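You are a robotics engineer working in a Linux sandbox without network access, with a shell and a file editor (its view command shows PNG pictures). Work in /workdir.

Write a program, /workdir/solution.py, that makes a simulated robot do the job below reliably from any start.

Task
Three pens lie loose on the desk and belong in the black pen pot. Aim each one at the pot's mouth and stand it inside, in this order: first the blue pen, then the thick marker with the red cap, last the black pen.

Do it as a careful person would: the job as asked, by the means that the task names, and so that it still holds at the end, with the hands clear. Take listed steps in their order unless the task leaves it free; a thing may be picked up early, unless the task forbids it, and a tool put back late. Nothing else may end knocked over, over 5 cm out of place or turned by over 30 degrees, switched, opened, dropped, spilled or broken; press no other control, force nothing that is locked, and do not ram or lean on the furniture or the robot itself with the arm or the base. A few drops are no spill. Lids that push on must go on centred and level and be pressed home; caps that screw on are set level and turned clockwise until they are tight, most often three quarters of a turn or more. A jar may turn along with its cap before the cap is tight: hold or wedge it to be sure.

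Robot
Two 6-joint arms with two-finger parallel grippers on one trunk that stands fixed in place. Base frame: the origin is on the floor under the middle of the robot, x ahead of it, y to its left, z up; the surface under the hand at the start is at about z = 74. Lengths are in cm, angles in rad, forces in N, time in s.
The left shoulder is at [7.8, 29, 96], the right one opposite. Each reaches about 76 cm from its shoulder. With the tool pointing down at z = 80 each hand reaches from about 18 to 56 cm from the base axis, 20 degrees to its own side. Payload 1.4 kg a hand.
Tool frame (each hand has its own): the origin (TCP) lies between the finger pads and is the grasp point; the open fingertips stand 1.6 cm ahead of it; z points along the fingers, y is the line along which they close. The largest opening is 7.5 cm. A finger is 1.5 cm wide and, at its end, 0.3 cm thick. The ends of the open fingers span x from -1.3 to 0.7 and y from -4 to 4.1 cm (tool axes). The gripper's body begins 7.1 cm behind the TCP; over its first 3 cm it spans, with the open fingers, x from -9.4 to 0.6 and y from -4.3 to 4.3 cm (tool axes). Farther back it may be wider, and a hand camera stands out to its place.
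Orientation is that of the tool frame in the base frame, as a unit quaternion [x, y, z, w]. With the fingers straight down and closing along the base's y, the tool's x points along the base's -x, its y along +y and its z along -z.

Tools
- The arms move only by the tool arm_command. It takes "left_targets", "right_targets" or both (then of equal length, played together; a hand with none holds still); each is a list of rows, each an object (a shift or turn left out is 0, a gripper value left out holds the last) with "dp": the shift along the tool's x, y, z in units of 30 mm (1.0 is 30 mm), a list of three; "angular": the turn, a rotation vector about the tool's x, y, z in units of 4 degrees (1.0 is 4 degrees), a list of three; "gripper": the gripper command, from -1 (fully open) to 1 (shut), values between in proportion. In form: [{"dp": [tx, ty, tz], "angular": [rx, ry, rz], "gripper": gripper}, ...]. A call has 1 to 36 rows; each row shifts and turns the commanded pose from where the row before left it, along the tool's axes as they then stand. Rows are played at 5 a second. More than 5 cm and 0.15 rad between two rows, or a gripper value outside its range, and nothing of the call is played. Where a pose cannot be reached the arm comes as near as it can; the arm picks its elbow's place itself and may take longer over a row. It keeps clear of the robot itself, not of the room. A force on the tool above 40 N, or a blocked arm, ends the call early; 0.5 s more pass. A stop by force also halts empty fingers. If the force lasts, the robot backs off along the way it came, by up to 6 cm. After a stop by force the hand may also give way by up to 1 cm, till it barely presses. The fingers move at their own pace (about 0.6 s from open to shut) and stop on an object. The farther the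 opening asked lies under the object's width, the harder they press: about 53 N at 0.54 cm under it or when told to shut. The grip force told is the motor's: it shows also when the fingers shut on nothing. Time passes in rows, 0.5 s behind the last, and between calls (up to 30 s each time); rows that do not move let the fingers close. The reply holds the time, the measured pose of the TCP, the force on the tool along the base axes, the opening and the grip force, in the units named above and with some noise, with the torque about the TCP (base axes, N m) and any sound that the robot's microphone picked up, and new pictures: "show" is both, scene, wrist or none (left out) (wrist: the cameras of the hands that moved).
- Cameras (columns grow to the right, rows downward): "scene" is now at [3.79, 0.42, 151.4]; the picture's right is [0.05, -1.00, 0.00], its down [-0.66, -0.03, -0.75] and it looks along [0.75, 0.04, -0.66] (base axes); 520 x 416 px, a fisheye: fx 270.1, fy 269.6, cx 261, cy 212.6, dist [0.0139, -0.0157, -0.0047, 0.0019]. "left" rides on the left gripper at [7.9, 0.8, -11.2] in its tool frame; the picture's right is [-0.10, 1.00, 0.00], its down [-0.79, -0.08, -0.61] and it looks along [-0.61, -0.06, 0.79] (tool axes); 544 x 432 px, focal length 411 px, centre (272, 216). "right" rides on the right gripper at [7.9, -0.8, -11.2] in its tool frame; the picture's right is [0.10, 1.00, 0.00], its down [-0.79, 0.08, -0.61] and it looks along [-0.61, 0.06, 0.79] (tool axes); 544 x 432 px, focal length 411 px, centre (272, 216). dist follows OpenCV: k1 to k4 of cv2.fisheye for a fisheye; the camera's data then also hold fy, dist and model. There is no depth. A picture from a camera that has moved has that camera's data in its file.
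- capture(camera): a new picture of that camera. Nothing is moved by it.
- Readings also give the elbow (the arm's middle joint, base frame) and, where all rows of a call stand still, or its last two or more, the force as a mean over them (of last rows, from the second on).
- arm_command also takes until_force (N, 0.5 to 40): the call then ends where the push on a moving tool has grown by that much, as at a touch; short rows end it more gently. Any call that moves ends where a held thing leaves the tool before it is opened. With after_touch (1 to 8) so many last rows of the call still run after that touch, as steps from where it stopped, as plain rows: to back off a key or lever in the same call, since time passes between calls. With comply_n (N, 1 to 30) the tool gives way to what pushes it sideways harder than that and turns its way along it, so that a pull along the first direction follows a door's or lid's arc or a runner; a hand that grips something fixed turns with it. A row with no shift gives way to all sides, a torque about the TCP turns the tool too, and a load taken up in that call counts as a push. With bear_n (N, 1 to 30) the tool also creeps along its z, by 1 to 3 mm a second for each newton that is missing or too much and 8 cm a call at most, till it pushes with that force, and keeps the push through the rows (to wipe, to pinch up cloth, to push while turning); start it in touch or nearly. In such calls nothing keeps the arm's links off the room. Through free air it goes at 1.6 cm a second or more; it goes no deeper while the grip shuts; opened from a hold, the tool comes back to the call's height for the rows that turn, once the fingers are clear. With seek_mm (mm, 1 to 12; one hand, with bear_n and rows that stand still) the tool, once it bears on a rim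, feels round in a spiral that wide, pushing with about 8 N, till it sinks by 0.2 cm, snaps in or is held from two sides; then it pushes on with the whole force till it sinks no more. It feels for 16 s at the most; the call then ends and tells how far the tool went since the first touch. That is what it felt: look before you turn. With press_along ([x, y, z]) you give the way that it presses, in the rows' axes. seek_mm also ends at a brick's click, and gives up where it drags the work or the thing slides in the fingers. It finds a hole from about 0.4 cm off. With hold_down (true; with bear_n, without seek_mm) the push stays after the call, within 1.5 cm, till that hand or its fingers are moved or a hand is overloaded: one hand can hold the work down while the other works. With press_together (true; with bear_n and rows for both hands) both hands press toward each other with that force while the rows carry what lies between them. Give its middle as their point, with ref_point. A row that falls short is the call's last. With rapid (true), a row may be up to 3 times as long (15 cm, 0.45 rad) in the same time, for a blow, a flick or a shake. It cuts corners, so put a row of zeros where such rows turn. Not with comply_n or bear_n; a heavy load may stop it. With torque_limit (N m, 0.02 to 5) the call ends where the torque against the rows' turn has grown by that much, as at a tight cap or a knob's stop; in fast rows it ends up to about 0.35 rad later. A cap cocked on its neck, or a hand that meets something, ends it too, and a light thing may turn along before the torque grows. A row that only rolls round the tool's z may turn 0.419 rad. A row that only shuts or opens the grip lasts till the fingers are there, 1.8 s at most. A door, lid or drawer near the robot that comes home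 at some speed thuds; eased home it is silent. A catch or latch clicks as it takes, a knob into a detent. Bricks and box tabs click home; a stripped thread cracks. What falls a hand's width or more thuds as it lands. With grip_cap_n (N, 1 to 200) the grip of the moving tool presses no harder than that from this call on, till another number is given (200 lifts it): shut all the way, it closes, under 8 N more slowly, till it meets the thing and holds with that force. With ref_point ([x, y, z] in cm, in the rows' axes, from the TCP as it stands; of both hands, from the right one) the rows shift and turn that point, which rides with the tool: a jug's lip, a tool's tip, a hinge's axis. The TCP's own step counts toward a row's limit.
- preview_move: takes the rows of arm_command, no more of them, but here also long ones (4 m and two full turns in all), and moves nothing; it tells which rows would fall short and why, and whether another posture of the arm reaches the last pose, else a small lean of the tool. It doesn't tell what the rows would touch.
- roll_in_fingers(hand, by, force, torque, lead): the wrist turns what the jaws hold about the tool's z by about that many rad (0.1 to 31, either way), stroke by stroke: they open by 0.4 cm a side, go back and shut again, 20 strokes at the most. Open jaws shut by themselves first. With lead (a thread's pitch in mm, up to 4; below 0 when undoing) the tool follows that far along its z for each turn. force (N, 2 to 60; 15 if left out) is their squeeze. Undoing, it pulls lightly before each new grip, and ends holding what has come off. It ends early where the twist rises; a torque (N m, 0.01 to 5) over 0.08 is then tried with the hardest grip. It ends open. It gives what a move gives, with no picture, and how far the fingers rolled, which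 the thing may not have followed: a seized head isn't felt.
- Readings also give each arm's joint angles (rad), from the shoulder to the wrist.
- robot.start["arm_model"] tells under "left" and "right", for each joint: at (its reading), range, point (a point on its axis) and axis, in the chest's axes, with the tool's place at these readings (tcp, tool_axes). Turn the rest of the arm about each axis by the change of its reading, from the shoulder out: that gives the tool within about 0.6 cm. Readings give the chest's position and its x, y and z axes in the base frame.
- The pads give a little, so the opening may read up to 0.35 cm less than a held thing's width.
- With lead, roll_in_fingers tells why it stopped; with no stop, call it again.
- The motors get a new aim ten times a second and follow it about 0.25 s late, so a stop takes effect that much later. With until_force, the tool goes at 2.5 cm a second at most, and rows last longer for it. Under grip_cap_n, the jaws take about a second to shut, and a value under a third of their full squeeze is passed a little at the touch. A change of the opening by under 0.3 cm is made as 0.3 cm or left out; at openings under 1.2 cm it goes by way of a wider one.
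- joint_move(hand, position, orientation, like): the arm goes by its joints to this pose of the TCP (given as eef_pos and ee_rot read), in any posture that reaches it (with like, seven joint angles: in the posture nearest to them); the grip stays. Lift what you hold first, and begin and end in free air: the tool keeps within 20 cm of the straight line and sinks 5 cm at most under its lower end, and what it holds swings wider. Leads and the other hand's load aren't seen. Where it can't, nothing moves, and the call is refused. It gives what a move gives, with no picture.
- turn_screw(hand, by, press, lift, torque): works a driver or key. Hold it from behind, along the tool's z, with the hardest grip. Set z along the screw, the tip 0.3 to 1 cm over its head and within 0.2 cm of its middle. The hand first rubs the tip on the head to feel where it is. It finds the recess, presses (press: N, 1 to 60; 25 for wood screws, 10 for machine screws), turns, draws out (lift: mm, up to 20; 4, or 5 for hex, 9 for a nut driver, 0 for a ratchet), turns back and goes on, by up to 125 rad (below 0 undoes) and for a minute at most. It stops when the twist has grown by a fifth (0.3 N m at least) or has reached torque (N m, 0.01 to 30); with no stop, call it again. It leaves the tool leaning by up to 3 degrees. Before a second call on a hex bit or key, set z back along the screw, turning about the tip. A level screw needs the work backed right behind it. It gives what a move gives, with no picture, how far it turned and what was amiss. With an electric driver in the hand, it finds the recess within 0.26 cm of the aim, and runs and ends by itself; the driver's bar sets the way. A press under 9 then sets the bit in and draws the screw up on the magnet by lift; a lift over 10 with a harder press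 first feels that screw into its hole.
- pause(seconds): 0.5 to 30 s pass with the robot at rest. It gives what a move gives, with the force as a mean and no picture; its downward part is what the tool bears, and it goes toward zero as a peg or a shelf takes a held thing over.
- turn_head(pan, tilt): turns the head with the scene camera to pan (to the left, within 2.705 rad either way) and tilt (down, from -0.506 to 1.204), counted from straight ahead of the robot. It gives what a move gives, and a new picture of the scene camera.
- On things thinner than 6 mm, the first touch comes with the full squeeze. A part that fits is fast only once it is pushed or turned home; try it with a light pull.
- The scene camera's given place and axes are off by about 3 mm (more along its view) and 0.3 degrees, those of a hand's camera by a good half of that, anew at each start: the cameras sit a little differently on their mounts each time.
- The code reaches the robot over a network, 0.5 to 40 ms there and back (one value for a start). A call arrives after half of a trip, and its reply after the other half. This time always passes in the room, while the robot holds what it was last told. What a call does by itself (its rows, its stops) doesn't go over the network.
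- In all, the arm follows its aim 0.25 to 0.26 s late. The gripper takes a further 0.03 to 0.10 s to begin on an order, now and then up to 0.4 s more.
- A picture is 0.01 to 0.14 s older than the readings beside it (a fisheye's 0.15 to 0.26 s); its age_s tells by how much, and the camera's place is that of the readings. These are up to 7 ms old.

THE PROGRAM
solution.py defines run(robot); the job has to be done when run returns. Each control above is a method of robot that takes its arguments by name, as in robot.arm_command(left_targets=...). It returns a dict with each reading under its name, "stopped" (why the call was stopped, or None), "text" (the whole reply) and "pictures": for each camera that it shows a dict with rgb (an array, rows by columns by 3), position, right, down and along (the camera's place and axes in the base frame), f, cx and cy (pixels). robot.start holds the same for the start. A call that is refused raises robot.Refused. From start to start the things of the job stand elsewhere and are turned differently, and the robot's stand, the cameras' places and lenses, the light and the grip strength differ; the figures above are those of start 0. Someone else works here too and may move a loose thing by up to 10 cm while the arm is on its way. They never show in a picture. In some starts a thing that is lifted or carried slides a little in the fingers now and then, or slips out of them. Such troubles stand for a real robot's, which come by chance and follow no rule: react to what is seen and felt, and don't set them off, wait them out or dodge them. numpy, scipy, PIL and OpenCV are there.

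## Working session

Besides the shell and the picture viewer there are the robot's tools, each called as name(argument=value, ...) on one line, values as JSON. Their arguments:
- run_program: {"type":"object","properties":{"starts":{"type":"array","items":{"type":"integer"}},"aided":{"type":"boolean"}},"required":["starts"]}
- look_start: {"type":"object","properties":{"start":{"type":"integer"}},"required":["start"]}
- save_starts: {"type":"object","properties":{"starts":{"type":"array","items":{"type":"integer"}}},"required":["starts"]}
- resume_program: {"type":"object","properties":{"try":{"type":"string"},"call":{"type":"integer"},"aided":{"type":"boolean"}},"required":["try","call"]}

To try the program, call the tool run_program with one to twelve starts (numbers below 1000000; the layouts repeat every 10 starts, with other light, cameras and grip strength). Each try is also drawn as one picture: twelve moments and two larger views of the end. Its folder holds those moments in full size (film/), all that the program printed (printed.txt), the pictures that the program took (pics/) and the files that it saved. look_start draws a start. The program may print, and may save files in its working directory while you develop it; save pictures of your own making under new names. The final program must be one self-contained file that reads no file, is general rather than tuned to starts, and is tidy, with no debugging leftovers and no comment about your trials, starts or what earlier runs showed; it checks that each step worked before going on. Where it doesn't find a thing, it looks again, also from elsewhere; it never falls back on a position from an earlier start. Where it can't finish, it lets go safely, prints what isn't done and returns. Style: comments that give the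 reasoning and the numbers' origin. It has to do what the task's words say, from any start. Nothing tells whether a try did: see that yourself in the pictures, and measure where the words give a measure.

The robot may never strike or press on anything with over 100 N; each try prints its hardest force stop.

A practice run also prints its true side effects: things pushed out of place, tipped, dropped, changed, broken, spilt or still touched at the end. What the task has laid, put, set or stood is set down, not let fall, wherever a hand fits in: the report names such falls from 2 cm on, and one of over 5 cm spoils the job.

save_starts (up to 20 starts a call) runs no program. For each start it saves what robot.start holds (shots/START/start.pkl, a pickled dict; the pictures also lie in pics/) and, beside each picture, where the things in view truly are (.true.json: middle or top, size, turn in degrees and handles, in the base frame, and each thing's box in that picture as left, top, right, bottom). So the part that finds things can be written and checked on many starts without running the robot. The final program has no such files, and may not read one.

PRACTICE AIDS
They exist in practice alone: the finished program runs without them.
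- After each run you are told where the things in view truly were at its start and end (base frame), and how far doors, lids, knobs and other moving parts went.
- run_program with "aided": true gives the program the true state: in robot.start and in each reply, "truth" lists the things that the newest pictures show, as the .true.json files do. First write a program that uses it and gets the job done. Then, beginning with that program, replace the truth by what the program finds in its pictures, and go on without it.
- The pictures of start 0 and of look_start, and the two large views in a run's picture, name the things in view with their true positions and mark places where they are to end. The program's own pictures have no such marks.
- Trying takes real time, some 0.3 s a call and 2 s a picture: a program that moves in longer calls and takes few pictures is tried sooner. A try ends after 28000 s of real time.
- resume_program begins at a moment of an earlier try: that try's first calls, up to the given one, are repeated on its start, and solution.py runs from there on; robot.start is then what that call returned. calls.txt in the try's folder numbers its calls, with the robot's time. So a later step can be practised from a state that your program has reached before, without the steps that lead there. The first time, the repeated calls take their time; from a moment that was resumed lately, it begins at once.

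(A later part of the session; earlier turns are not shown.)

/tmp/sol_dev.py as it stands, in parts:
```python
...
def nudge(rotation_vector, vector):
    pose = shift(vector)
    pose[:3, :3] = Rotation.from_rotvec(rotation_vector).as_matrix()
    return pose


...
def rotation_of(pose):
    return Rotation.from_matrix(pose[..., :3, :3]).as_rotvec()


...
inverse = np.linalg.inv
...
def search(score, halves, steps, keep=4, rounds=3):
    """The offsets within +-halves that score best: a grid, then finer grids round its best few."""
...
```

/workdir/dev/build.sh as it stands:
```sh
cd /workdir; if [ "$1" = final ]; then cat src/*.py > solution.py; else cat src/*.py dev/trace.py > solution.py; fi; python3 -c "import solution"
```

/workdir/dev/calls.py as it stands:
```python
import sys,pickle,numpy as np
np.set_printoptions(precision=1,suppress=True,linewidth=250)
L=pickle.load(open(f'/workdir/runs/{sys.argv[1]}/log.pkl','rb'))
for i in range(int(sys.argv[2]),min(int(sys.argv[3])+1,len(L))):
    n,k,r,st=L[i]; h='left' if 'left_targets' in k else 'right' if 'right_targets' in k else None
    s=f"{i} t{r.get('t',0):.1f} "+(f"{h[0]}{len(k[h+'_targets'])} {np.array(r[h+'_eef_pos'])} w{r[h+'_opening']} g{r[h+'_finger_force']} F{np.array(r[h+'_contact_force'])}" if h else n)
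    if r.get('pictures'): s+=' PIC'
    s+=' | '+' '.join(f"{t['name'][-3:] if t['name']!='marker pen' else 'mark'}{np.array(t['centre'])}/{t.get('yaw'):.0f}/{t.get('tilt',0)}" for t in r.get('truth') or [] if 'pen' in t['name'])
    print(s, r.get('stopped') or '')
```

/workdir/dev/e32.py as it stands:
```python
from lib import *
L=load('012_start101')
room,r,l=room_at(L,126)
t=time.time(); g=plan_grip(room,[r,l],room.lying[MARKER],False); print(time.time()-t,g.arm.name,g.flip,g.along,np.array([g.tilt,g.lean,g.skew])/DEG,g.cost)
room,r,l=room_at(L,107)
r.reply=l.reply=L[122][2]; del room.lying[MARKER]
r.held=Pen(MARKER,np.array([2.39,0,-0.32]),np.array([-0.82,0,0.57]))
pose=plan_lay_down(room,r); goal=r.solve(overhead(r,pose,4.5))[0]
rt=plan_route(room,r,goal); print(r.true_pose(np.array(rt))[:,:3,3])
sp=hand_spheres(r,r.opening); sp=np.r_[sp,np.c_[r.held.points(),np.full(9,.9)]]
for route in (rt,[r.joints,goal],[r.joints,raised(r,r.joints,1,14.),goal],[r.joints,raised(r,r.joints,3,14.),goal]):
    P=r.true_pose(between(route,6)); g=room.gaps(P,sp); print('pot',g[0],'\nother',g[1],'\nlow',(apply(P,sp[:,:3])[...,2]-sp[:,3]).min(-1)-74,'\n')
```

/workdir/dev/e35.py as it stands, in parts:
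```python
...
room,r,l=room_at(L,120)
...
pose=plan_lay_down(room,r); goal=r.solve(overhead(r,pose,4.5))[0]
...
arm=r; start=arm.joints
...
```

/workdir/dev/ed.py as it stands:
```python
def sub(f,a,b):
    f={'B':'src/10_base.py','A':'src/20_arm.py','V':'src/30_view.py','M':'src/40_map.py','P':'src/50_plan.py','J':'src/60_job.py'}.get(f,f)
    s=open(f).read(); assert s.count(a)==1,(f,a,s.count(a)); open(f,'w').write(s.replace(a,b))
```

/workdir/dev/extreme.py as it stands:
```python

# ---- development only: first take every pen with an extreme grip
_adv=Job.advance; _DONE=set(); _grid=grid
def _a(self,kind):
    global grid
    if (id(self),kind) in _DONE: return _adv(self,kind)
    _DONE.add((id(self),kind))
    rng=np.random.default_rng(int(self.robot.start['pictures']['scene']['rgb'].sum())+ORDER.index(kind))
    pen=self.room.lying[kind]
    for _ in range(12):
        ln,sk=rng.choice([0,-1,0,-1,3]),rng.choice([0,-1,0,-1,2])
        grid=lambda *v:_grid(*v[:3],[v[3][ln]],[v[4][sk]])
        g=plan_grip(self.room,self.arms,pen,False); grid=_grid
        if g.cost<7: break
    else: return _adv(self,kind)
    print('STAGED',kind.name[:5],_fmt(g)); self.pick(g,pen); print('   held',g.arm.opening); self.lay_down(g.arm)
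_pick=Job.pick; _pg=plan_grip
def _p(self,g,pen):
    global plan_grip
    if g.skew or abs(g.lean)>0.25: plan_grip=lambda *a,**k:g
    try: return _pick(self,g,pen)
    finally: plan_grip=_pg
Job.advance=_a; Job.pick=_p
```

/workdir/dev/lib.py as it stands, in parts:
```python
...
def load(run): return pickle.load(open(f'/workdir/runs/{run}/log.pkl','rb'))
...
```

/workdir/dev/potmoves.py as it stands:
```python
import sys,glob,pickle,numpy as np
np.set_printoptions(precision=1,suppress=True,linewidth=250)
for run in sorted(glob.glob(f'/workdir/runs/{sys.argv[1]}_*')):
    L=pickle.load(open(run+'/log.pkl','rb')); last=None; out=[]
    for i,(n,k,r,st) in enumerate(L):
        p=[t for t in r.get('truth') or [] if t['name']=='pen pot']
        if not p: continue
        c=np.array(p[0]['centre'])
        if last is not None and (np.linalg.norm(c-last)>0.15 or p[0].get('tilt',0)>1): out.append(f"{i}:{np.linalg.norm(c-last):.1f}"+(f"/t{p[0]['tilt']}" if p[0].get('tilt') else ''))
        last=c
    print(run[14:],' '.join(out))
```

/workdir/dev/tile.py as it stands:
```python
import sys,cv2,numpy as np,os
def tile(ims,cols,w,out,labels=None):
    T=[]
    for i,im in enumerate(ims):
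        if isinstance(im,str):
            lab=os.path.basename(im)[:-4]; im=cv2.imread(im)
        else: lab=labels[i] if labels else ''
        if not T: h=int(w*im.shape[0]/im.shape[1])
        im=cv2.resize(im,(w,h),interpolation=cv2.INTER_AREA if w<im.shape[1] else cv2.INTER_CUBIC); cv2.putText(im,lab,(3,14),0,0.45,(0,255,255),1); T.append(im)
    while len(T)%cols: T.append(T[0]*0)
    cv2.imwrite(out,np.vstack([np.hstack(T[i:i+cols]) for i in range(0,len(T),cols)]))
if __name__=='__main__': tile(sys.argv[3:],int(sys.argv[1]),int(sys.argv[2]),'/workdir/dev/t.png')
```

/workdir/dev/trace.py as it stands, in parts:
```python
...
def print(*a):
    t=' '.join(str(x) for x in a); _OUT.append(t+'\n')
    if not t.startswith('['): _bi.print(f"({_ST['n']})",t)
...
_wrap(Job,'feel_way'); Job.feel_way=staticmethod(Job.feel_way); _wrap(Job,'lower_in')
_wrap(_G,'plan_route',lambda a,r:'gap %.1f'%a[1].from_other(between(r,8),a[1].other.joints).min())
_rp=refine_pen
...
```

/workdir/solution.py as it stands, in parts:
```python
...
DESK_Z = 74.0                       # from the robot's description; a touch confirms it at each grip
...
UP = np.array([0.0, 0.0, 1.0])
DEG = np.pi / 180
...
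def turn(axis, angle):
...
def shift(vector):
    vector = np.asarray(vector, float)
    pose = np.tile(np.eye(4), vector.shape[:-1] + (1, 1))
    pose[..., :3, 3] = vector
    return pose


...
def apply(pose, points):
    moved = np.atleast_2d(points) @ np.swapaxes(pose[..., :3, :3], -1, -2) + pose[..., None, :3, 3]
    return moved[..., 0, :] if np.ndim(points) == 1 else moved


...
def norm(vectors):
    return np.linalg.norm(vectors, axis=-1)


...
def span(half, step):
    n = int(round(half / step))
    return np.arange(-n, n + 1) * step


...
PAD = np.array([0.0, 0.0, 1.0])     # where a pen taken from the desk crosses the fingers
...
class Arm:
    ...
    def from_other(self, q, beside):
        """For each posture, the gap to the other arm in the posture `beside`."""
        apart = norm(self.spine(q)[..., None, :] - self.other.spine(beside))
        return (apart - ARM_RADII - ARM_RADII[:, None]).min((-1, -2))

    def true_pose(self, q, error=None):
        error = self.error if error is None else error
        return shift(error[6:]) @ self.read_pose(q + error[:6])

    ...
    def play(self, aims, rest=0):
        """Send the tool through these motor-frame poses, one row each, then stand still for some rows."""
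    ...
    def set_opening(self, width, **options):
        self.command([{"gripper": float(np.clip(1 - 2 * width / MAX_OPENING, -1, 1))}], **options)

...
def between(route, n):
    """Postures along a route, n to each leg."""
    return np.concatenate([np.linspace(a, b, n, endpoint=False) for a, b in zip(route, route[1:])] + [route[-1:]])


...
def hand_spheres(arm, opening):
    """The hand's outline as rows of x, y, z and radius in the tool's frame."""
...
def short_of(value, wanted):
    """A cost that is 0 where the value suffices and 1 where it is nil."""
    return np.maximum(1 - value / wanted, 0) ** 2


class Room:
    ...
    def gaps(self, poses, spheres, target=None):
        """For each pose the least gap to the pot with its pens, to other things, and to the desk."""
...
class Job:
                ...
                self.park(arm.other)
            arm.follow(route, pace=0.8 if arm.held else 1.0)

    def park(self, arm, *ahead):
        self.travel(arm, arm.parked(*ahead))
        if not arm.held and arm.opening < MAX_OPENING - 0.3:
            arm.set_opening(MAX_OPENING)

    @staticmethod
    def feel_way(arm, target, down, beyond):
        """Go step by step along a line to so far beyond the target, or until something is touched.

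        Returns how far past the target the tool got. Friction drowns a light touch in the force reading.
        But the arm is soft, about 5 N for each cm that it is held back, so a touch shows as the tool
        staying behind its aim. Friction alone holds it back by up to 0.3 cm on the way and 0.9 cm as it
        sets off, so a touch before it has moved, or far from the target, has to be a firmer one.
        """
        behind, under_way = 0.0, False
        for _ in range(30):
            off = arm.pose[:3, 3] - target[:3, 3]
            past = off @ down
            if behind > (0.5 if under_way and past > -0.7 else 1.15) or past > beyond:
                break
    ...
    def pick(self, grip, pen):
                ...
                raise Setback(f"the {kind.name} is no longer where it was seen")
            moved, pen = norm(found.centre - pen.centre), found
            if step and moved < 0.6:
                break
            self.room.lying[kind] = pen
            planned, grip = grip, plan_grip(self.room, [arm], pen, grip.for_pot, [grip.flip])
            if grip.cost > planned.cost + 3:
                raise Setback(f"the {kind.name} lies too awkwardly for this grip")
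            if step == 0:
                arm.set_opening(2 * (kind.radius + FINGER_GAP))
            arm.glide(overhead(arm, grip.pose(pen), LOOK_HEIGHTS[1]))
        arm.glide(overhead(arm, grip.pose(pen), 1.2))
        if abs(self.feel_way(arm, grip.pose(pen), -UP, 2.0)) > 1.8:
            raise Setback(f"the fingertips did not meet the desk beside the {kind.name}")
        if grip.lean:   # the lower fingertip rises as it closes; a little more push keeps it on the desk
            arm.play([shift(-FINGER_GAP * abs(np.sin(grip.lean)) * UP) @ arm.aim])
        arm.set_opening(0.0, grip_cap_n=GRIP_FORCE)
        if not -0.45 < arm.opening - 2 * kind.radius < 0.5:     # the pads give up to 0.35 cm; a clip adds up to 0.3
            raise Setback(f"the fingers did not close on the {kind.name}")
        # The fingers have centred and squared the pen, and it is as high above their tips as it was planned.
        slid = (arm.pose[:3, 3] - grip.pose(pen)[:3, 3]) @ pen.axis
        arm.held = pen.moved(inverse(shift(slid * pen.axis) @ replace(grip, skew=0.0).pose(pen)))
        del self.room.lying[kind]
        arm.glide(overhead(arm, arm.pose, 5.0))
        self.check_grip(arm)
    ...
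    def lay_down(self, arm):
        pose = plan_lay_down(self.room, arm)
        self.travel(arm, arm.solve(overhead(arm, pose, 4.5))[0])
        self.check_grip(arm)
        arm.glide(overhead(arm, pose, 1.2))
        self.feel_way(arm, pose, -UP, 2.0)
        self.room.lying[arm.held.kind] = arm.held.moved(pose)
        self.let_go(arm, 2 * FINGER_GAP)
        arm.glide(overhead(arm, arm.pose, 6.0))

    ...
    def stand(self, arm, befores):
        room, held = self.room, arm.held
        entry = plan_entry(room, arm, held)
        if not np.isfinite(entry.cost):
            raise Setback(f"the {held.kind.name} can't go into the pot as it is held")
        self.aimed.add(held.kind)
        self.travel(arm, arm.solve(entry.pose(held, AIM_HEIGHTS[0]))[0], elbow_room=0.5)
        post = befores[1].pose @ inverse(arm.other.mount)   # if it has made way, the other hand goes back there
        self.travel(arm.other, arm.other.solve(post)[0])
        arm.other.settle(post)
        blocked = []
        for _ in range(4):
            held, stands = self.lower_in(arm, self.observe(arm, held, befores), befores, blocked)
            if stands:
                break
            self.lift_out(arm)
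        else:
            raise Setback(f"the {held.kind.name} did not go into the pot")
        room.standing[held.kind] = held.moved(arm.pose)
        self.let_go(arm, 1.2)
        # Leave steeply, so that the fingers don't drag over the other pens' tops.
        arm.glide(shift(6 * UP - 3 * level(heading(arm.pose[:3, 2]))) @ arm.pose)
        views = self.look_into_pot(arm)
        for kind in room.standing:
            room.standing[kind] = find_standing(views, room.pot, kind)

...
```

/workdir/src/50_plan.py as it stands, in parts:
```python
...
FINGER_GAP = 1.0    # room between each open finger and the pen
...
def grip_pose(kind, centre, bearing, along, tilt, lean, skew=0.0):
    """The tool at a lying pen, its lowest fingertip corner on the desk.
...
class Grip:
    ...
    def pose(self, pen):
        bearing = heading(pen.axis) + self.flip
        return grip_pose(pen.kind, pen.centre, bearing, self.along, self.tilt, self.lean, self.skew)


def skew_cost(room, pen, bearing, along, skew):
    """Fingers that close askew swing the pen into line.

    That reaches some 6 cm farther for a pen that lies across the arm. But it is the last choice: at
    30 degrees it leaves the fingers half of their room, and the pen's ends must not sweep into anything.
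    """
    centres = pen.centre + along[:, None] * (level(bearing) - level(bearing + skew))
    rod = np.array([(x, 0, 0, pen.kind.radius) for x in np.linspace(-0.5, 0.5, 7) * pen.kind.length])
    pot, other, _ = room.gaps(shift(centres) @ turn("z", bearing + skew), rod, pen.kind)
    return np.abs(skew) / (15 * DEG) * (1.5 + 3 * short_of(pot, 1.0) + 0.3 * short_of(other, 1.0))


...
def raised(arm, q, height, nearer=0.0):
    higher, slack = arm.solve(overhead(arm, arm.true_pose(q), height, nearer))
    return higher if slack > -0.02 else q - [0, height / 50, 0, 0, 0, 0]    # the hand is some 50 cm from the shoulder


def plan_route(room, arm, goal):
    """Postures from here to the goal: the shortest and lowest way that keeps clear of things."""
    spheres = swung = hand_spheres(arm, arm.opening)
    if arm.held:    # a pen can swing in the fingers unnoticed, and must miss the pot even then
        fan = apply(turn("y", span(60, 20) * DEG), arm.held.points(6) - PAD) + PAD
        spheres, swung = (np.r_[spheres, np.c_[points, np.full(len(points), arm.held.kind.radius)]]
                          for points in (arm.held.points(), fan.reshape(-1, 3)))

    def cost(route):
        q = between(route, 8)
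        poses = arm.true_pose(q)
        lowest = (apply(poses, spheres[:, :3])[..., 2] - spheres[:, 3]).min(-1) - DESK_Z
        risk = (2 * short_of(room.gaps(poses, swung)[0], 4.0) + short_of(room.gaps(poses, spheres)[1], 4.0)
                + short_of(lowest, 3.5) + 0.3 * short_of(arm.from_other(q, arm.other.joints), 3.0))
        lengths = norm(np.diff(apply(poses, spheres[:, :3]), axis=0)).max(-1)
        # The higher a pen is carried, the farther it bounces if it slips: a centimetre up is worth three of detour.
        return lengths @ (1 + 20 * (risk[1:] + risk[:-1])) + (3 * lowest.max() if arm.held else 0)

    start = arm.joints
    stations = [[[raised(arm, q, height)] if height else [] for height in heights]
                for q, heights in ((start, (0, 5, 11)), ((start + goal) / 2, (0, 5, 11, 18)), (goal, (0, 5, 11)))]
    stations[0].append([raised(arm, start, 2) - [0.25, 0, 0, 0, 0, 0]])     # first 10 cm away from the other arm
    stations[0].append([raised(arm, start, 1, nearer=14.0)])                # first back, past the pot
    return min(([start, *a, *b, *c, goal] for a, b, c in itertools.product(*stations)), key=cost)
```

```bash
cd /workdir; python3 - <<'E'
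import sys; sys.path.insert(0,'dev'); from ed import sub
s=open('src/50_plan.py').read()
a=s.index('def plan_route')
s=s[:a]+'''def plan_route(room, arm, goal):
    """Postures from here to the goal: the shortest and lowest way that keeps clear of things."""
    spheres = swung = hand_spheres(arm, arm.opening)
    if arm.held:    # a pen can swing in the fingers unnoticed, and had best miss the pot even then
        fan = apply(turn("y", span(60, 20) * DEG), arm.held.points(6) - PAD) + PAD
        spheres, swung = (np.r_[spheres, np.c_[points, np.full(len(points), arm.held.kind.radius)]]
                          for points in (arm.held.points(), fan.reshape(-1, 3)))

    def cost(route):
        q = between(route, 8)
        poses = arm.true_pose(q)
        points = apply(poses, spheres[:, :3])
        lowest = (points[..., 2] - spheres[:, 3]).min(-1) - DESK_Z
        pot, other, _ = room.gaps(poses, spheres)
        risk = (3 * short_of(pot, 4.0) + 0.5 * short_of(room.gaps(poses, swung)[0], 4.0) + short_of(other, 4.0)
                + short_of(lowest, 3.5) + 0.3 * short_of(arm.from_other(q, arm.other.joints), 3.0))
        lengths = norm(np.diff(points, axis=0)).max(-1)
        # The higher a pen is carried, the harder it lands if it slips: a centimetre up is worth three of detour.
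        return lengths @ (1 + 20 * (risk[1:] + risk[:-1])) + (3 * lowest.max() if arm.held else 0)

    def stations(q, *steps):    # none at all, or one so much higher and nearer the shoulder
        return [[]] + [[raised(arm, q, *step)] for step in steps]

    start = arm.joints
    first = stations(start, (5, 0), (11, 0), (1, 14), (11, 10))
    first.append([raised(arm, start, 2) - [0.25, 0, 0, 0, 0, 0]])       # 10 cm away from the other arm
    middle = stations((start + goal) / 2, (5, 0), (11, 0), (18, 0), (1, 10))
    last = stations(goal, (5, 0), (11, 0))
    return min(([start, *a, *b, *c, goal] for a, b, c in itertools.product(first, middle, last)), key=cost)
'''
open('src/50_plan.py','w').write(s)
sub('P','''        return grip_pose(pen.kind, pen.centre, bearing, self.along, self.tilt, self.lean, self.skew)
''','''        return grip_pose(pen.kind, pen.centre, bearing, self.along, self.tilt, self.lean, self.skew)

    def opening(self, kind):
        """Seen from above, this leaves the usual room between the pen and the corners of the fingertips."""
        return 2 * (kind.radius + FINGER_GAP + 0.7 * abs(np.sin(self.skew))) / (np.cos(self.skew) * np.cos(self.lean))
''')
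sub('P','''    That reaches some 6 cm farther for a pen that lies across the arm. But it is the last choice: at
    30 degrees it leaves the fingers half of their room, and the pen's ends must not sweep into anything.
''','''    That reaches some 6 cm farther for a pen that lies across the arm. But the pen may spring
    from such a grip, so it is the last choice, and the pen's ends must not sweep into anything.
''')
sub('P','3 * short_of(pot, 1.0) + 0.3','3 * short_of(pot, 2.0) + 0.3')
sub('J','''            if step == 0:
                arm.set_opening(2 * (kind.radius + FINGER_GAP))
''','''            if abs(arm.opening - grip.opening(kind)) > 0.3:
                arm.set_opening(grip.opening(kind))
''')
sub('J','''        if grip.lean:   # the lower fingertip rises as it closes; a little more push keeps it on the desk
            arm.play([shift(-FINGER_GAP * abs(np.sin(grip.lean)) * UP) @ arm.aim])
''','''        if (arm.opening / 2 - kind.radius) * abs(np.sin(grip.lean)) > kind.radius / 2:
            # The lower tip of a leaning hand would rise this much in closing: close part way, and go down again.
            self.ease_off(arm, 2 * kind.radius + FINGER_GAP)
            self.feel_way(arm, grip.pose(pen), -UP, 2.0)
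''')
sub('J','''    @staticmethod
    def let_go(arm, play):
        arm.play([shift(0.8 * UP) @ arm.aim])   # take back the push, or the hand would jerk down as it opens
        width, arm.held = 2 * arm.held.kind.radius + play, None
        arm.set_opening(width)
''','''    @staticmethod
    def ease_off(arm, opening):
        """Take back the push of a touch, or the hand would jerk down, and set the fingers clear of the pen."""
        arm.play([shift(0.8 * UP) @ arm.aim])
        arm.held = None
        arm.set_opening(opening)
''')
sub('J','self.let_go(arm, 2 * FINGER_GAP)','self.ease_off(arm, 2 * (arm.held.kind.radius + FINGER_GAP))')
sub('J','self.let_go(arm, 1.2)','self.ease_off(arm, 2 * held.kind.radius + 1.2)')
sub('dev/trace.py',"""'gap %.1f'%a[1].from_other(between(r,8),a[1].other.joints).min())""","""'gap %.1f'%a[1].from_other(between(r,8),a[1].other.joints).min()+_rg(a[0],a[1],r))
def _rg(room,arm,r):
    sp=hand_spheres(arm,arm.opening); P=arm.true_pose(between(r,20))
    if arm.held: sp=np.r_[sp,np.c_[arm.held.points(),np.full(9,arm.held.kind.radius)]]
    g=room.gaps(P,sp)[0]; low=(apply(P,sp[:,:3])[...,2]-sp[:,3]).min(-1)-74
    return ' potgap %.1f (ends %.1f) top %.1f %s'%(g.min(),min(g[0],g[-1]),low.max(),'HELD' if arm.held else '')""")
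E
cd dev; cat >> e35.py <<'E'
t=time.time(); plan_route(room,r,goal); print(time.time()-t)
E
python3 e35.py | cut -c1-200 | (head -8; tail -1); python3 e32.py | head -5; cd ..; sh dev/build.sh; cat dev/extreme.py >> solution.py
```

```text
[[ 53.78 -16.15  78.62]
 [ 41.65 -19.67  89.62]
 [ 43.75  -4.38  97.16]
 [ 37.92  10.81  80.65]] Pen(kind=Kind(name='marker with the red cap', length=13.5, radius=0.9, hold=2.0, found=0.35, marks=(((2, 0.04, 0.2), 2.4, 6.4, 5, 1.0), ((2, 0.04, 0.2), -6.5, -6.2, 2, 1.0), (
hand [ 5.57  6.1   6.77  7.58  8.59  9.9  11.42 13.05 14.76 13.49 12.46 11.48 10.92 10.85 11.23 11.93 12.85 11.25 10.15  9.79 10.11 10.37 11.06 11.88 12.29] 
pen [ 4.96  5.02  5.    4.91  4.78  4.35  4.52  5.36  6.69  4.77  3.63  3.87  5.4   7.61  9.65 10.85 12.29 11.11 10.36 10.11 10.38 11.35 12.93 14.77 16.69]
[54.27 -4.65 74.  ] {Kind(name='blue pen', length=14.2, radius=0.5, hold=2.7, found=0.48, marks=(((0, 0.06, 0.3), -5.5, 5.5, 12, 1.0), ((0, 0.06, 0.3), -7.6, -6.2, 2, -0.8), ((0, 0.06, 0.3), 6.2, 7.6,
hand 5.565836541891274 
0.05257678031921387 right 3.141592653589793 -2.375 [-40. -25.  30.] 6.545629662694341
[[ 67.66 -11.55  78.26]
 [ 54.24 -15.57  79.26]
 [ 48.86 -10.19  80.26]
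 [ 46.72  -4.92  80.53]]
```

run_program(starts=[60,61,62,63,64,65,66,67,68,69], aided=true)

```text
start 60: the program ran to its end; ended at 392 s after 285 calls; force stops 0; side effects: none; picture: runs/015_start60/film.png
truly, at the start (base frame, cm): pen middle [50.5, -5.5, 74.5], turned -90.0 degrees; pen pot middle [54.0, 5.0, 78.9], turned -90.0 degrees; marker pen middle [60.6, -7.2, 74.9], turned 99.0 degrees; pen middle [51.1, 16.4, 74.5], turned -15.0 degrees
truly, at the end (base frame, cm): pen middle [55.5, 7.1, 81.1], turned 59.0 degrees; pen pot middle [54.3, 5.2, 78.9], turned -90.0 degrees; marker pen middle [54.8, 3.7, 81.1], turned 124.0 degrees; pen middle [55.1, 5.4, 80.2], turned -7.0 degrees; keyboard middle [56.5, -40.0, 75.3], turned -88.0 degrees
(22) STAGED blue  <grip right flip3 al0.0 t0 l-15 sk30 c5.47>
(27) Looking again: the blue pen is no longer where it was seen.
(96) STAGED marke <grip right flip0 al0.0 t-5 l-30 sk30 c5.49>
(117)    held 1.57
(192) STAGED black <grip left flip3 al0.0 t-25 l15 sk-30 c5.68>
(211)    held 0.88
(285) All three pens stand in the pot.

start 61: the program ran to its end; ended at 448 s after 337 calls; force stops 0; side effects: none; picture: runs/015_start61/film.png
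truly, at the start (base frame, cm): pen middle [54.8, -12.4, 74.5], turned -108.0 degrees; pen pot middle [63.1, -1.5, 78.9], turned 92.0 degrees; marker pen middle [66.1, -10.2, 74.9], turned -13.0 degrees; pen middle [58.0, 14.8, 74.5], turned 177.0 degrees
truly, at the end (base frame, cm): pen middle [64.1, -1.9, 80.3], turned 162.0 degrees; pen pot middle [63.6, -1.8, 78.9], turned 94.0 degrees; marker pen middle [62.4, -3.6, 81.1], turned -68.0 degrees; pen middle [64.8, -0.8, 80.4], turned -23.0 degrees
(22) STAGED blue  <grip right flip0 al-2.2 t-25 l15 sk-30 c5.91>
(43)    held 0.88
(119) STAGED marke <grip right flip3 al2.4 t-30 l-30 sk30 c5.87>
(136)    held 1.45
(209) STAGED black <grip left flip0 al4.4 t-20 l15 sk-30 c5.77>
(229) Looking again: the fingers did not close on the black pen.
(337) All three pens stand in the pot.

start 62: the program ran to its end; ended at 499 s after 353 calls; force stops 0; side effects: none; picture: runs/015_start62/film.png
truly, at the start (base frame, cm): pen middle [47.5, -9.6, 74.5], turned 157.0 degrees; pen pot middle [54.0, 0.0, 78.9], turned -90.0 degrees; marker pen middle [58.5, -13.5, 74.9], turned -90.0 degrees; pen middle [50.5, 13.5, 74.5], turned -90.0 degrees; keyboard middle [56.5, -45.0, 75.3], turned -88.0 degrees
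truly, at the end (base frame, cm): pen middle [54.2, 0.9, 80.4], turned 76.0 degrees; pen pot middle [54.7, 0.2, 78.9], turned -91.0 degrees; marker pen middle [54.2, -0.8, 80.5], turned 13.0 degrees; pen middle [56.1, -0.2, 80.5], turned -80.0 degrees; keyboard middle [56.5, -45.0, 75.3], turned -88.0 degrees
(22) STAGED blue  <grip right flip3 al0.0 t0 l15 sk-30 c5.46>
(42)    held 0.86
(75) Looking again: the right arm stopped (stopped in row 7 (right hand): the held thing left the tool; the commanded pose is now the measured one).
(144) STAGED marke <grip right flip3 al0.0 t-5 l-30 sk30 c5.48>
(165)    held 1.58
(239) STAGED black <grip left flip0 al0.0 t0 l15 sk-30 c5.47>
(258)    held 0.86
(288) Looking again: the left arm stopped (stopped in row 5 (left hand): the held thing left the tool; the commanded pose is now the measured one).
(353) All three pens stand in the pot.

start 63: the program ran to its end; ended at 398 s after 275 calls; force stops 0; side effects: none; picture: runs/015_start63/film.png
truly, at the start (base frame, cm): pen middle [50.5, -15.5, 74.5], turned -90.0 degrees; pen pot middle [54.0, -5.0, 78.9], turned -90.0 degrees; marker pen middle [59.6, -14.7, 74.9], turned -148.0 degrees; pen middle [48.1, 9.3, 74.5], turned 69.0 degrees
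truly, at the end (base frame, cm): pen middle [56.4, -3.9, 81.1], turned 26.0 degrees; pen pot middle [54.5, -5.1, 78.9], turned -89.0 degrees; marker pen middle [53.7, -4.7, 80.5], turned 114.0 degrees; pen middle [55.3, -4.9, 80.9], turned 133.0 degrees; keyboard middle [56.5, -50.0, 75.3], turned -88.0 degrees
(22) STAGED blue  <grip right flip3 al-2.2 t-10 l-15 sk30 c5.51>
(27) Looking again: the blue pen is no longer where it was seen.
(91) STAGED marke <grip right flip0 al2.4 t-25 l-30 sk0 c2.78>
(94) Looking again: the right arm can't reach.
(184) STAGED black <grip left flip3 al-2.2 t5 l-15 sk-30 c5.53>
(204)    held 0.87
(275) All three pens stand in the pot.

start 64: the program ran to its end; ended at 438 s after 306 calls; force stops 0; side effects: none; picture: runs/015_start64/film.png
truly, at the start (base frame, cm): pen middle [55.5, -10.5, 74.5], turned -90.0 degrees; pen pot middle [59.0, 0.0, 78.9], turned -90.0 degrees; marker pen middle [65.2, -11.6, 74.9], turned -16.0 degrees; pen middle [56.3, 12.6, 74.5], turned -19.0 degrees
truly, at the end (base frame, cm): pen middle [60.4, 2.0, 81.1], turned 81.0 degrees; pen pot middle [59.3, 0.2, 78.9], turned -90.0 degrees; marker pen middle [60.0, 0.1, 80.6], turned 41.0 degrees; pen middle [58.8, 2.6, 81.2], turned -117.0 degrees
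(22) STAGED blue  <grip right flip0 al4.4 t-10 l15 sk0 c2.63>
(40)    held 0.83
(112) STAGED marke <grip right flip0 al-4.8 t-5 l30 sk-30 c6.93>
(131)    held 1.57
(159) Looking again: the right arm stopped (stopped in row 6 (right hand): the held thing left the tool; the commanded pose is now the measured one).
(218) STAGED black <grip left flip0 al4.4 t-15 l-15 sk0 c2.65>
(237)    held 0.9
(306) All three pens stand in the pot.

start 65: the program ran to its end; ended at 427 s after 306 calls; force stops 0; side effects: none; picture: runs/015_start65/film.png
truly, at the start (base frame, cm): pen middle [42.4, -1.2, 74.5], turned 90.0 degrees; pen pot middle [49.8, 5.3, 78.9], turned 169.0 degrees; marker pen middle [52.7, -3.5, 74.9], turned 11.0 degrees; pen middle [49.1, 20.0, 74.5], turned -176.0 degrees; keyboard middle [51.5, -40.0, 75.3], turned -88.0 degrees; sponge middle [63.8, -16.0, 75.6]; black headphones middle [73.4, -30.0, 78.3], turned -90.0 degrees; snack bar middle [76.5, -17.2, 75.0], turned -6.0 degrees; mug middle [65.0, 12.0, 78.7], turned 110.0 degrees
truly, at the end (base frame, cm): pen middle [51.0, 3.1, 81.0], turned -80.0 degrees; pen pot middle [50.2, 5.1, 78.9], turned 168.0 degrees; marker pen middle [49.8, 5.8, 81.2], turned 20.0 degrees; pen middle [48.9, 4.7, 80.3], turned -50.0 degrees; keyboard middle [51.5, -40.0, 75.3], turned -88.0 degrees
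(22) STAGED blue  <grip left flip0 al4.4 t5 l-15 sk-30 c5.76>
(40) Looking again: the fingers did not close on the blue pen.
(131) STAGED marke <grip right flip3 al4.8 t-30 l-15 sk0 c1.36>
(146)    held 1.56
(216) STAGED black <grip left flip3 al4.4 t0 l15 sk0 c2.54>
(235)    held 0.83
(306) All three pens stand in the pot.

start 66: the program ran to its end; ended at 414 s after 312 calls; force stops 0; side effects: none; picture: runs/015_start66/film.png
truly, at the start (base frame, cm): pen middle [48.2, -10.3, 74.5], turned -39.0 degrees; pen pot middle [54.0, 0.0, 78.9], turned -90.0 degrees; marker pen middle [59.6, -13.7, 74.9], turned 88.0 degrees; pen middle [48.2, 12.9, 74.5], turned -175.0 degrees
truly, at the end (base frame, cm): pen middle [55.5, 2.1, 81.2], turned 57.0 degrees; pen pot middle [54.5, 0.3, 78.9], turned -89.0 degrees; marker pen middle [54.2, 0.9, 80.4], turned -85.0 degrees; pen middle [53.9, -1.2, 80.5], turned 138.0 degrees; keyboard middle [56.5, -45.0, 75.3], turned -88.0 degrees
(22) STAGED blue  <grip right flip3 al0.0 t0 l-15 sk30 c5.42>
(41)    held 0.88
(113) STAGED marke <grip right flip0 al0.0 t-5 l-30 sk30 c5.48>
(124) Looking again: the right arm stopped (short of its aim).
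(126) Looking again: the right arm stopped (short of its aim).
(219) STAGED black <grip left flip3 al4.4 t0 l15 sk30 c5.61>
(240)    held 0.8
(312) All three pens stand in the pot.

start 67: the program ran to its end; ended at 569 s after 389 calls; force stops 0; side effects: none; picture: runs/015_start67/film.png
truly, at the start (base frame, cm): pen middle [45.5, -10.5, 74.5], turned -90.0 degrees; pen pot middle [49.0, 0.0, 78.9], turned -90.0 degrees; marker pen middle [55.1, -10.9, 74.9], turned 14.0 degrees; pen middle [43.5, 14.5, 74.5], turned -80.0 degrees; mug middle [65.0, 7.0, 78.7], turned 110.0 degrees; sponge middle [63.8, -21.0, 75.6]
truly, at the end (base frame, cm): pen middle [50.3, 1.3, 80.7], turned 84.0 degrees; pen pot middle [49.8, -0.1, 78.9], turned -88.0 degrees; marker pen middle [48.7, 0.8, 81.2], turned 96.0 degrees; pen middle [50.9, 0.0, 80.3], turned -112.0 degrees; keyboard middle [51.5, -45.0, 75.3], turned -88.0 degrees
(22) STAGED blue  <grip right flip3 al0.0 t-5 l0 sk30 c3.34>
(38)    held 0.88
(60) Looking again: the blue pen is no longer where it was seen.
(146) STAGED marke <grip right flip3 al0.0 t-5 l-30 sk-30 c5.45>
(165) Looking again: the fingers did not close on the marker with the red cap.
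(255) STAGED black <grip left flip3 al0.0 t0 l-15 sk30 c5.40>
(274)    held 0.88
(303) Looking again: the right arm stopped (stopped in row 7 (right hand): the held thing left the tool; the commanded pose is now the measured one).
(389) All three pens stand in the pot.

start 68: the program ran to its end; ended at 418 s after 286 calls; force stops 0; side effects: none; picture: runs/015_start68/film.png
truly, at the start (base frame, cm): pen middle [50.5, -15.5, 74.5], turned -90.0 degrees; pen pot middle [54.0, -5.0, 78.9], turned -90.0 degrees; marker pen middle [58.3, -17.5, 74.9], turned -104.0 degrees; pen middle [47.6, 7.5, 74.5], turned -56.0 degrees
truly, at the end (base frame, cm): pen middle [54.6, -4.2, 80.2], turned 57.0 degrees; pen pot middle [54.3, -4.9, 78.9], turned -90.0 degrees; marker pen middle [56.0, -4.6, 80.9], turned -115.0 degrees; pen middle [53.1, -6.0, 80.5], turned -70.0 degrees; keyboard middle [56.5, -50.0, 75.3], turned -88.0 degrees
(22) STAGED blue  <grip right flip3 al0.0 t0 l-15 sk30 c5.45>
(27) Looking again: the blue pen is no longer where it was seen.
(87) STAGED marke <grip right flip0 al4.8 t-20 l30 sk-30 c5.72>
(105)    held 1.67
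(138) Looking again: the left arm stopped (stopped in row 6 (left hand): the held thing left the tool; the commanded pose is now the measured one).
(204) STAGED black <grip left flip0 al2.2 t0 l-15 sk-30 c5.47>
(223)    held 1.1
(224) Looking again: the left arm stopped (stopped in row 6 (left hand): the held thing left the tool; the commanded pose is now the measured one).
(286) All three pens stand in the pot.

start 69: the program ran to its end; ended at 465 s after 325 calls; force stops 0; side effects: none; picture: runs/015_start69/film.png
truly, at the start (base frame, cm): pen middle [49.5, -10.6, 74.5], turned -38.0 degrees; pen pot middle [54.0, 0.0, 78.9], turned -90.0 degrees; marker pen middle [58.5, -13.5, 74.9], turned -90.0 degrees; pen middle [47.9, 12.7, 74.5], turned -92.0 degrees
truly, at the end (base frame, cm): pen middle [55.5, 1.9, 81.1], turned 69.0 degrees; pen pot middle [54.4, 0.2, 78.9], turned -90.0 degrees; marker pen middle [53.2, 0.0, 81.1], turned -150.0 degrees; pen middle [53.2, 2.6, 81.4], turned -56.0 degrees; keyboard middle [56.5, -45.0, 75.3], turned -88.0 degrees
(22) STAGED blue  <grip right flip3 al0.0 t0 l-15 sk30 c5.42>
(39)    held 0.88
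(110) STAGED marke <grip right flip0 al0.0 t-10 l30 sk30 c5.52>
(127) Looking again: the fingers did not close on the marker with the red cap.
(173) Looking again: the right arm stopped (stopped in row 7 (right hand): the held thing left the tool; the commanded pose is now the measured one).
(233) STAGED black <grip left flip3 al0.0 t0 l-15 sk-30 c5.46>
(254)    held 0.88
(325) All three pens stand in the pot.
```

```bash
cd /workdir; grep -H plan_route runs/015_*/trace.txt | python3 -c "
import sys,re
R=[]
for l in sys.stdin:
    m=re.search(r'gap (\S+) potgap (\S+) \(ends (\S+)\) top (\S+) (HELD)?',l); R.append((float(m[2]),float(m[3]),float(m[4]),bool(m[5]),l.strip()))
print(len(R))
for r in sorted(R)[:25]: print(r[4][5:170])
print(sorted(round(r[2]) for r in R if r[3]))
"; cd dev; python3 potmoves.py 015; python3 calls.py 015_start66 114 126 | cut -c1-200; grep -E "^\[(11[3-9]|12[0-3])[] ]" ../runs/015_start66/trace.txt | grep -E "refine|marke"
```

```text
433
015_start64/trace.txt:[40 t74] plan_route right@[ 53.95 -14.69  78.66] w0.83 -> 3 stations gap 23.7 potgap 1.3 (ends 1.3) top 4.5 HELD
015_start69/trace.txt:[144 t215] plan_route right@[ 60.76 -12.46  78.84] w1.57 -> 3 stations gap 19.8 potgap 1.6 (ends 2.0) top 13.9 HELD
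015_start65/trace.txt:[22 t50] plan_route left@[26.42 32.04 99.96] w7.5 -> 4 stations gap 11.4 potgap 1.8 (ends 1.8) top 24.3
015_start61/trace.txt:[119 t170] plan_route right@[ 26.03 -31.76 100.  ] w7.45 -> 4 stations gap 36.5 potgap 1.9 (ends 1.9) top 24.3
015_start60/trace.txt:[211 t292] plan_route left@[49.75 16.11 78.52] w0.88 -> 4 stations gap 17.9 potgap 2.0 (ends 2.0) top 4.6 HELD
015_start65/trace.txt:[42 t74] plan_route left@[42.07  2.21 80.29] w2.99 -> 4 stations gap 12.5 potgap 2.2 (ends 2.2) top 24.3
015_start62/trace.txt:[346 t485] plan_route left@[54.09  5.24 91.44] w2.23 -> 3 stations gap 13.0 potgap 2.5 (ends 2.5) top 28.9
015_start61/trace.txt:[43 t74] plan_route right@[ 53.69 -10.32  77.64] w0.88 -> 3 stations gap 16.2 potgap 2.6 (ends 2.6) top 4.5 HELD
015_start67/trace.txt:[185 t274] plan_route right@[59.77 -6.31 77.84] w1.68 -> 4 stations gap 6.3 potgap 2.6 (ends 2.6) top 21.3 HELD
015_start67/trace.txt:[302 t444] plan_route right@[35.05 -0.81 79.27] w0.78 -> 4 stations gap 6.5 potgap 2.6 (ends 2.6) top 21.8 HELD
015_start67/trace.txt:[349 t518] plan_route right@[28.23  3.17 79.24] w0.88 -> 4 stations gap 2.5 potgap 2.6 (ends 2.6) top 21.8 HELD
015_start65/trace.txt:[266 t375] plan_route left@[40.55 16.31 78.82] w0.88 -> 5 stations gap 3.7 potgap 2.6 (ends 2.6) top 22.5 HELD
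015_start68/trace.txt:[105 t162] plan_route right@[ 55.88 -22.34  78.93] w1.67 -> 4 stations gap 26.0 potgap 2.7 (ends 2.7) top 4.5 HELD
015_start67/trace.txt:[274 t402] plan_route left@[42.   15.16 78.64] w0.88 -> 3 stations gap 13.4 potgap 2.8 (ends 2.8) top 4.7 HELD
015_start65/trace.txt:[252 t356] plan_route left@[26.19 32.05 99.69] w7.48 -> 3 stations gap 10.5 potgap 2.8 (ends 2.8) top 24.0
015_start65/trace.txt:[299 t412] plan_route left@[48.22  7.01 92.91] w2.18 -> 3 stations gap 8.2 potgap 2.8 (ends 2.8) top 28.9
015_start62/trace.txt:[137 t205] plan_route right@[51.96 -1.1  90.38] w2.23 -> 3 stations gap 9.0 potgap 2.9 (ends 2.9) top 25.8
015_start69/trace.txt:[284 t412] plan_route left@[43.05 24.1  78.87] w0.91 -> 4 stations gap 8.7 potgap 3.0 (ends 3.0) top 21.8 HELD
015_start67/trace.txt:[170 t253] plan_route right@[ 26.24 -31.94  99.91] w7.5 -> 4 stations gap 27.4 potgap 3.0 (ends 3.0) top 24.2
015_start61/trace.txt:[136 t192] plan_route right@[ 63.4  -10.81  79.17] w1.45 -> 4 stations gap 3.5 potgap 3.1 (ends 3.1) top 15.5 HELD
015_start65/trace.txt:[131 t195] plan_route right@[ 26.21 -31.9  100.02] w7.5 -> 4 stations gap 24.3 potgap 3.1 (ends 3.1) top 24.3
015_start65/trace.txt:[146 t216] plan_route right@[47.52 -5.25 79.03] w1.56 -> 4 stations gap 11.5 potgap 3.2 (ends 3.2) top 4.8 HELD
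015_start62/trace.txt:[165 t244] plan_route right@[ 58.26 -13.22  77.79] w1.58 -> 3 stations gap 23.2 potgap 3.2 (ends 3.2) top 12.8 HELD
015_start60/trace.txt:[242 t338] plan_route right@[41.31 -5.46 78.79] w0.79 -> 5 stations gap 5.9 potgap 3.2 (ends 3.2) top 21.8 HELD
015_start63/trace.txt:[97 t155] plan_route right@[ 26.21 -31.9   99.97] w7.5 -> 4 stations gap 34.4 potgap 3.2 (ends 3.2) top 24.3
[4, 4, 4, 4, 4, 4, 4, 4, 4, 4, 4, 4, 4, 4, 4, 4, 4, 5, 5, 5, 5, 8, 8, 13, 14, 14, 16, 17, 17, 17, 18, 18, 19, 19, 19, 20, 20, 21, 21, 21, 21, 21, 21, 21, 21, 22, 22, 22, 22, 22, 22, 22, 22, 22, 22, 23, 23, 23, 23, 23, 24, 25]
015_start60 
015_start61 108:0.2 199:0.2
015_start62 134:0.2 229:0.2
015_start63 174:0.2
015_start64 
015_start65 120:0.2
015_start66 208:0.2
015_start67 245:0.3
015_start68 77:0.2
015_start69 99:0.2
114 t165.1 r15 [ 57.4 -13.7  84.2] w7.46 g0.1 F[-5.7 -2.1  0.9] | pen[55.3  1.8 81.1]/59/78 pot[54.3  0.1 78.9]/-90/0 mark[ 59.6 -13.7  74.9]/88/0 pen[48.2 12.9 74.5]/-175/0 
115 t165.8 r1 [ 57.4 -13.7  84.2] w7.46 g0.1 F[-4.8 -1.8  0.9] PIC | pen[55.3  1.8 81.1]/59/78 pot[54.3  0.1 78.9]/-90/0 mark[ 59.6 -13.7  74.9]/88/0 pen[48.2 12.9 74.5]/-175/0 
116 t167.0 r1 [ 57.4 -13.7  84.2] w5.98 g0.1 F[-3.  -1.4  0.6] | pen[55.3  1.8 81.1]/59/78 pot[54.3  0.1 78.9]/-90/0 mark[ 59.6 -13.7  74.9]/88/0 pen[48.2 12.9 74.5]/-175/0 
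117 t168.9 r7 [ 59.6 -13.2  79.2] w5.98 g0.1 F[-5.7 -1.3  1.7] | pen[55.3  1.8 81.1]/59/78 pot[54.3  0.1 78.9]/-90/0 mark[ 59.6 -13.7  74.9]/88/0 pen[48.2 12.9 74.5]/-175/0 
118 t169.7 r1 [ 59.6 -13.2  79.2] w5.98 g0.0 F[-5.2 -1.1  1.4] PIC | pen[55.3  1.8 81.1]/59/78 pot[54.3  0.1 78.9]/-90/0 mark[ 59.6 -13.7  74.9]/88/0 pen[48.2 12.9 74.5]/-175/0 
119 t171.0 r4 [ 60.2 -13.2  77.5] w5.98 g0.0 F[-0.1 -0.4  2.2] | pen[55.3  1.8 81.1]/59/78 pot[54.3  0.1 78.9]/-90/0 mark[ 60.5 -13.7  74.8]/88/54 pen[48.2 12.9 74.5]/-175/0 
120 t171.7 r1 [ 60.1 -13.3  77.1] w5.98 g0.0 F[1.6 0.3 3.9] | pen[55.3  1.8 81.1]/59/78 pot[54.3  0.1 78.9]/-90/0 mark[ 60.5 -13.7  74.8]/88/54 pen[48.2 12.9 74.5]/-175/0 
121 t172.4 r1 [ 60.  -13.3  77.1] w5.96 g0.0 F[2.2 0.9 5. ] | pen[55.3  1.8 81.1]/59/78 pot[54.3  0.1 78.9]/-90/0 mark[ 60.5 -13.7  74.8]/88/54 pen[48.2 12.9 74.5]/-175/0 
122 t173.2 r1 [ 60.  -13.2  77.1] w5.96 g0.1 F[3.2 0.4 6.6] | pen[55.3  1.8 81.1]/59/78 pot[54.3  0.1 78.9]/-90/0 mark[ 60.5 -13.7  74.8]/88/54 pen[48.2 12.9 74.5]/-175/0 
123 t173.9 r1 [ 60.  -13.3  77.1] w5.96 g0.1 F[2.5 0.4 6.9] | pen[55.3  1.8 81.1]/59/78 pot[54.3  0.1 78.9]/-90/0 mark[ 60.5 -13.7  74.8]/88/54 pen[48.2 12.9 74.5]/-175/0 
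124 t174.6 r1 [ 60.  -13.3  77.1] w5.96 g0.0 F[ 2.5 -0.2  7.7] | pen[55.3  1.8 81.1]/59/78 pot[54.3  0.1 78.9]/-90/0 mark[ 60.5 -13.7  74.8]/88/54 pen[48.2 12.9 74.5]/-175/0 
125 t175.6 r1 [ 60.1 -13.2  77.2] w6.45 g0.1 F[ 1.9 -0.1  8.2] | pen[55.3  1.8 81.1]/59/78 pot[54.3  0.1 78.9]/-90/0 mark[ 60.5 -13.7  74.8]/88/54 pen[48.2 12.9 74.5]/-175/0 
126 t177.5 r7 [ 58.6 -13.8  78.9] w6.47 g0.0 F[ 3.6  0.5 -2.3] | pen[55.3  1.8 81.1]/59/78 pot[54.3  0.1 78.9]/-90/0 mark[ 60.5 -13.7  74.8]/88/54 pen[48.2 12.9 74.5]/-175/0 
[113 t160] find_pen  -> <marke [ 59.6  -13.64  74.9 ] [0.08 1.   0.  ] s0.72> 
[115] refine <marke [ 60.31 -13.69  74.9 ] [0.07 1.   0.  ] s0.66> moved [ 0.71 -0.06  0.  ] 0.7 deg
[118] refine <marke [ 60.41 -14.01  74.9 ] [0.06 1.   0.  ] s0.71> moved [ 0.09 -0.32  0.  ] 0.4 deg
```

```bash
cd /workdir; grep -h TEXT runs/*/trace.txt runs/*/printed.txt | sed 's/^\[[0-9]* t[0-9]*\] //; s/[0-9][0-9.]*/N/g; s/left/S/g; s/right/S/g' | sort | uniq -c | sort -rn | cut -c1-330; grep -l "short of its aim" runs/*/printed.txt
```

```text
    349 TEXT ['stops so far: N, the hardest at N N']
     42 TEXT ['S hand out of reach, approached as far as the arm can: row N (row N: the arm would meet the other arm; short by N cm and N rad)']
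     28 TEXT ['stopped in row N (S hand): the held thing S the tool; the commanded pose is now the measured one']
     26 TEXT ['heard: thud']
      2 TEXT ['stops so far: N, the hardest at N N', 'stopped in row N (S hand): the force on the tool passed its limit at N N (the readings are from after the stop); the commanded pose is now the measured one']
      2 TEXT ['heard: thud', 'stopped in row N (S hand): the held thing S the tool; the commanded pose is now the measured one']
      1 TEXT ['the S forearm leant on something, up to N N']
      1 TEXT ['stops so far: N, the hardest at N N', 'stopped in row N (S hand): the held thing S the tool; the commanded pose is now the measured one']
      1 TEXT ['heard: thud, thud', 'stopped in row N (S hand): the held thing S the tool; the commanded pose is now the measured one']
      1 TEXT ['heard: thud', 'stops so far: N, the hardest at N N']
      1 TEXT ['S hand out of reach, approached as far as the arm can: row N (row N: joint N at its end (N is at the shoulder); short by N cm and N rad)']
      1 TEXT ["S hand out of reach, approached as far as the arm can: row N (row N: the arm can't take that pose from this posture; short by N cm and N rad)"]
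runs/009_start41/printed.txt
runs/009_start42/printed.txt
runs/009_start49/printed.txt
runs/011_start58/printed.txt
runs/014_start64/printed.txt
runs/014_start66/printed.txt
runs/015_start66/printed.txt
```

```bash
cd /workdir; grep -H -E "out of reach|leant" runs/*/trace.txt | cut -c1-220 | awk 'NR<8 || !/other arm/'; cat > dev/e36.py <<'E'
from lib import *
L=load(sys.argv[1])
for i in range(int(sys.argv[2]),int(sys.argv[3])):
    n,k,r,st=L[i]; h='left' if 'left_targets' in k else 'right' if 'right_targets' in k else None
    if not h: continue
    j=i-1
    while h+'_eef_pos' not in L[j][2]: j-=1
    P=lambda r:nudge(Rotation.from_quat(r[h+'_ee_rot']).as_rotvec(),r[h+'_eef_pos'])
    T=P(L[j][2])
    for row in k[h+'_targets']: T=T@nudge(np.array(row.get('angular',[0,0,0.]))*4*DEG,np.array(row.get('dp',[0,0,0.]))*3)
    print(i,h,len(k[h+'_targets']),'measured+rows',T[:3,3],'got',P(r)[:3,3],'diff %.1f cm %.0f deg'%(norm(T[:3,3]-P(r)[:3,3]),norm(rotation_of(inverse(T)@P(r)))/DEG),[l[-70:] for l in r['text'].split('\n') if 'reach' in l])
E
cd dev; python3 e36.py 015_start66 117 130
```

```text
runs/007_start1/trace.txt:Looking again: the blue pen is out of reach.
runs/007_start1/trace.txt:Looking again: the blue pen is out of reach.
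runs/007_start1/trace.txt:Looking again: the blue pen is out of reach.
runs/007_start1/trace.txt:Looking again: the blue pen is out of reach.
runs/007_start1/trace.txt:Looking again: the blue pen is out of reach.
runs/007_start1/trace.txt:Looking again: the blue pen is out of reach.
runs/007_start1/trace.txt:Looking again: the blue pen is out of reach.
runs/007_start1/trace.txt:Looking again: the blue pen is out of reach.
runs/007_start1/trace.txt:Looking again: the blue pen is out of reach.
runs/007_start11/trace.txt:Looking again: the marker with the red cap is out of reach.
runs/007_start11/trace.txt:Looking again: the marker with the red cap is out of reach.
runs/007_start14/trace.txt:Looking again: the marker with the red cap is out of reach.
runs/007_start14/trace.txt:Looking again: the marker with the red cap is out of reach.
runs/007_start14/trace.txt:Looking again: the marker with the red cap is out of reach.
runs/008_start31/trace.txt:[158 t253] TEXT ['the right forearm leant on something, up to 7 N']
runs/012_start103/trace.txt:[220 t312] TEXT ["left hand out of reach, approached as far as the arm can: row 1 (row 1: the arm can't take that pose from this posture; short by 0.0 cm and 0.052 rad)"]
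117 right 7 measured+rows [ 59.62 -13.26  79.26] got [ 59.6  -13.2   79.21] diff 0.1 cm 1 deg []
118 right 1 measured+rows [ 59.6  -13.2   79.21] got [ 59.6  -13.2   79.21] diff 0.0 cm 0 deg []
119 right 4 measured+rows [ 59.63 -13.54  76.9 ] got [ 60.19 -13.25  77.52] diff 0.9 cm 1 deg []
120 right 1 measured+rows [ 59.92 -13.38  76.81] got [ 60.07 -13.3   77.12] diff 0.3 cm 0 deg []
121 right 1 measured+rows [ 59.87 -13.41  76.77] got [ 60.05 -13.29  77.11] diff 0.4 cm 1 deg []
122 right 1 measured+rows [ 59.85 -13.41  76.75] got [ 60.   -13.25  77.14] diff 0.4 cm 1 deg []
123 right 1 measured+rows [ 59.87 -13.4   76.78] got [ 59.99 -13.3   77.11] diff 0.4 cm 0 deg []
124 right 1 measured+rows [ 59.85 -13.39  76.75] got [ 59.96 -13.32  77.06] diff 0.3 cm 0 deg []
125 right 1 measured+rows [ 59.96 -13.32  77.06] got [ 60.09 -13.24  77.24] diff 0.2 cm 1 deg []
126 right 7 measured+rows [ 59.77 -13.28  82.4 ] got [ 58.63 -13.84  78.9 ] diff 3.7 cm 4 deg []
127 right 17 measured+rows [ 26.36 -31.64 100.2 ] got [ 26.57 -31.6  100.7 ] diff 0.5 cm 1 deg []
128 right 1 measured+rows [ 26.57 -31.6  100.7 ] got [ 26.43 -31.61 100.73] diff 0.1 cm 0 deg []
```

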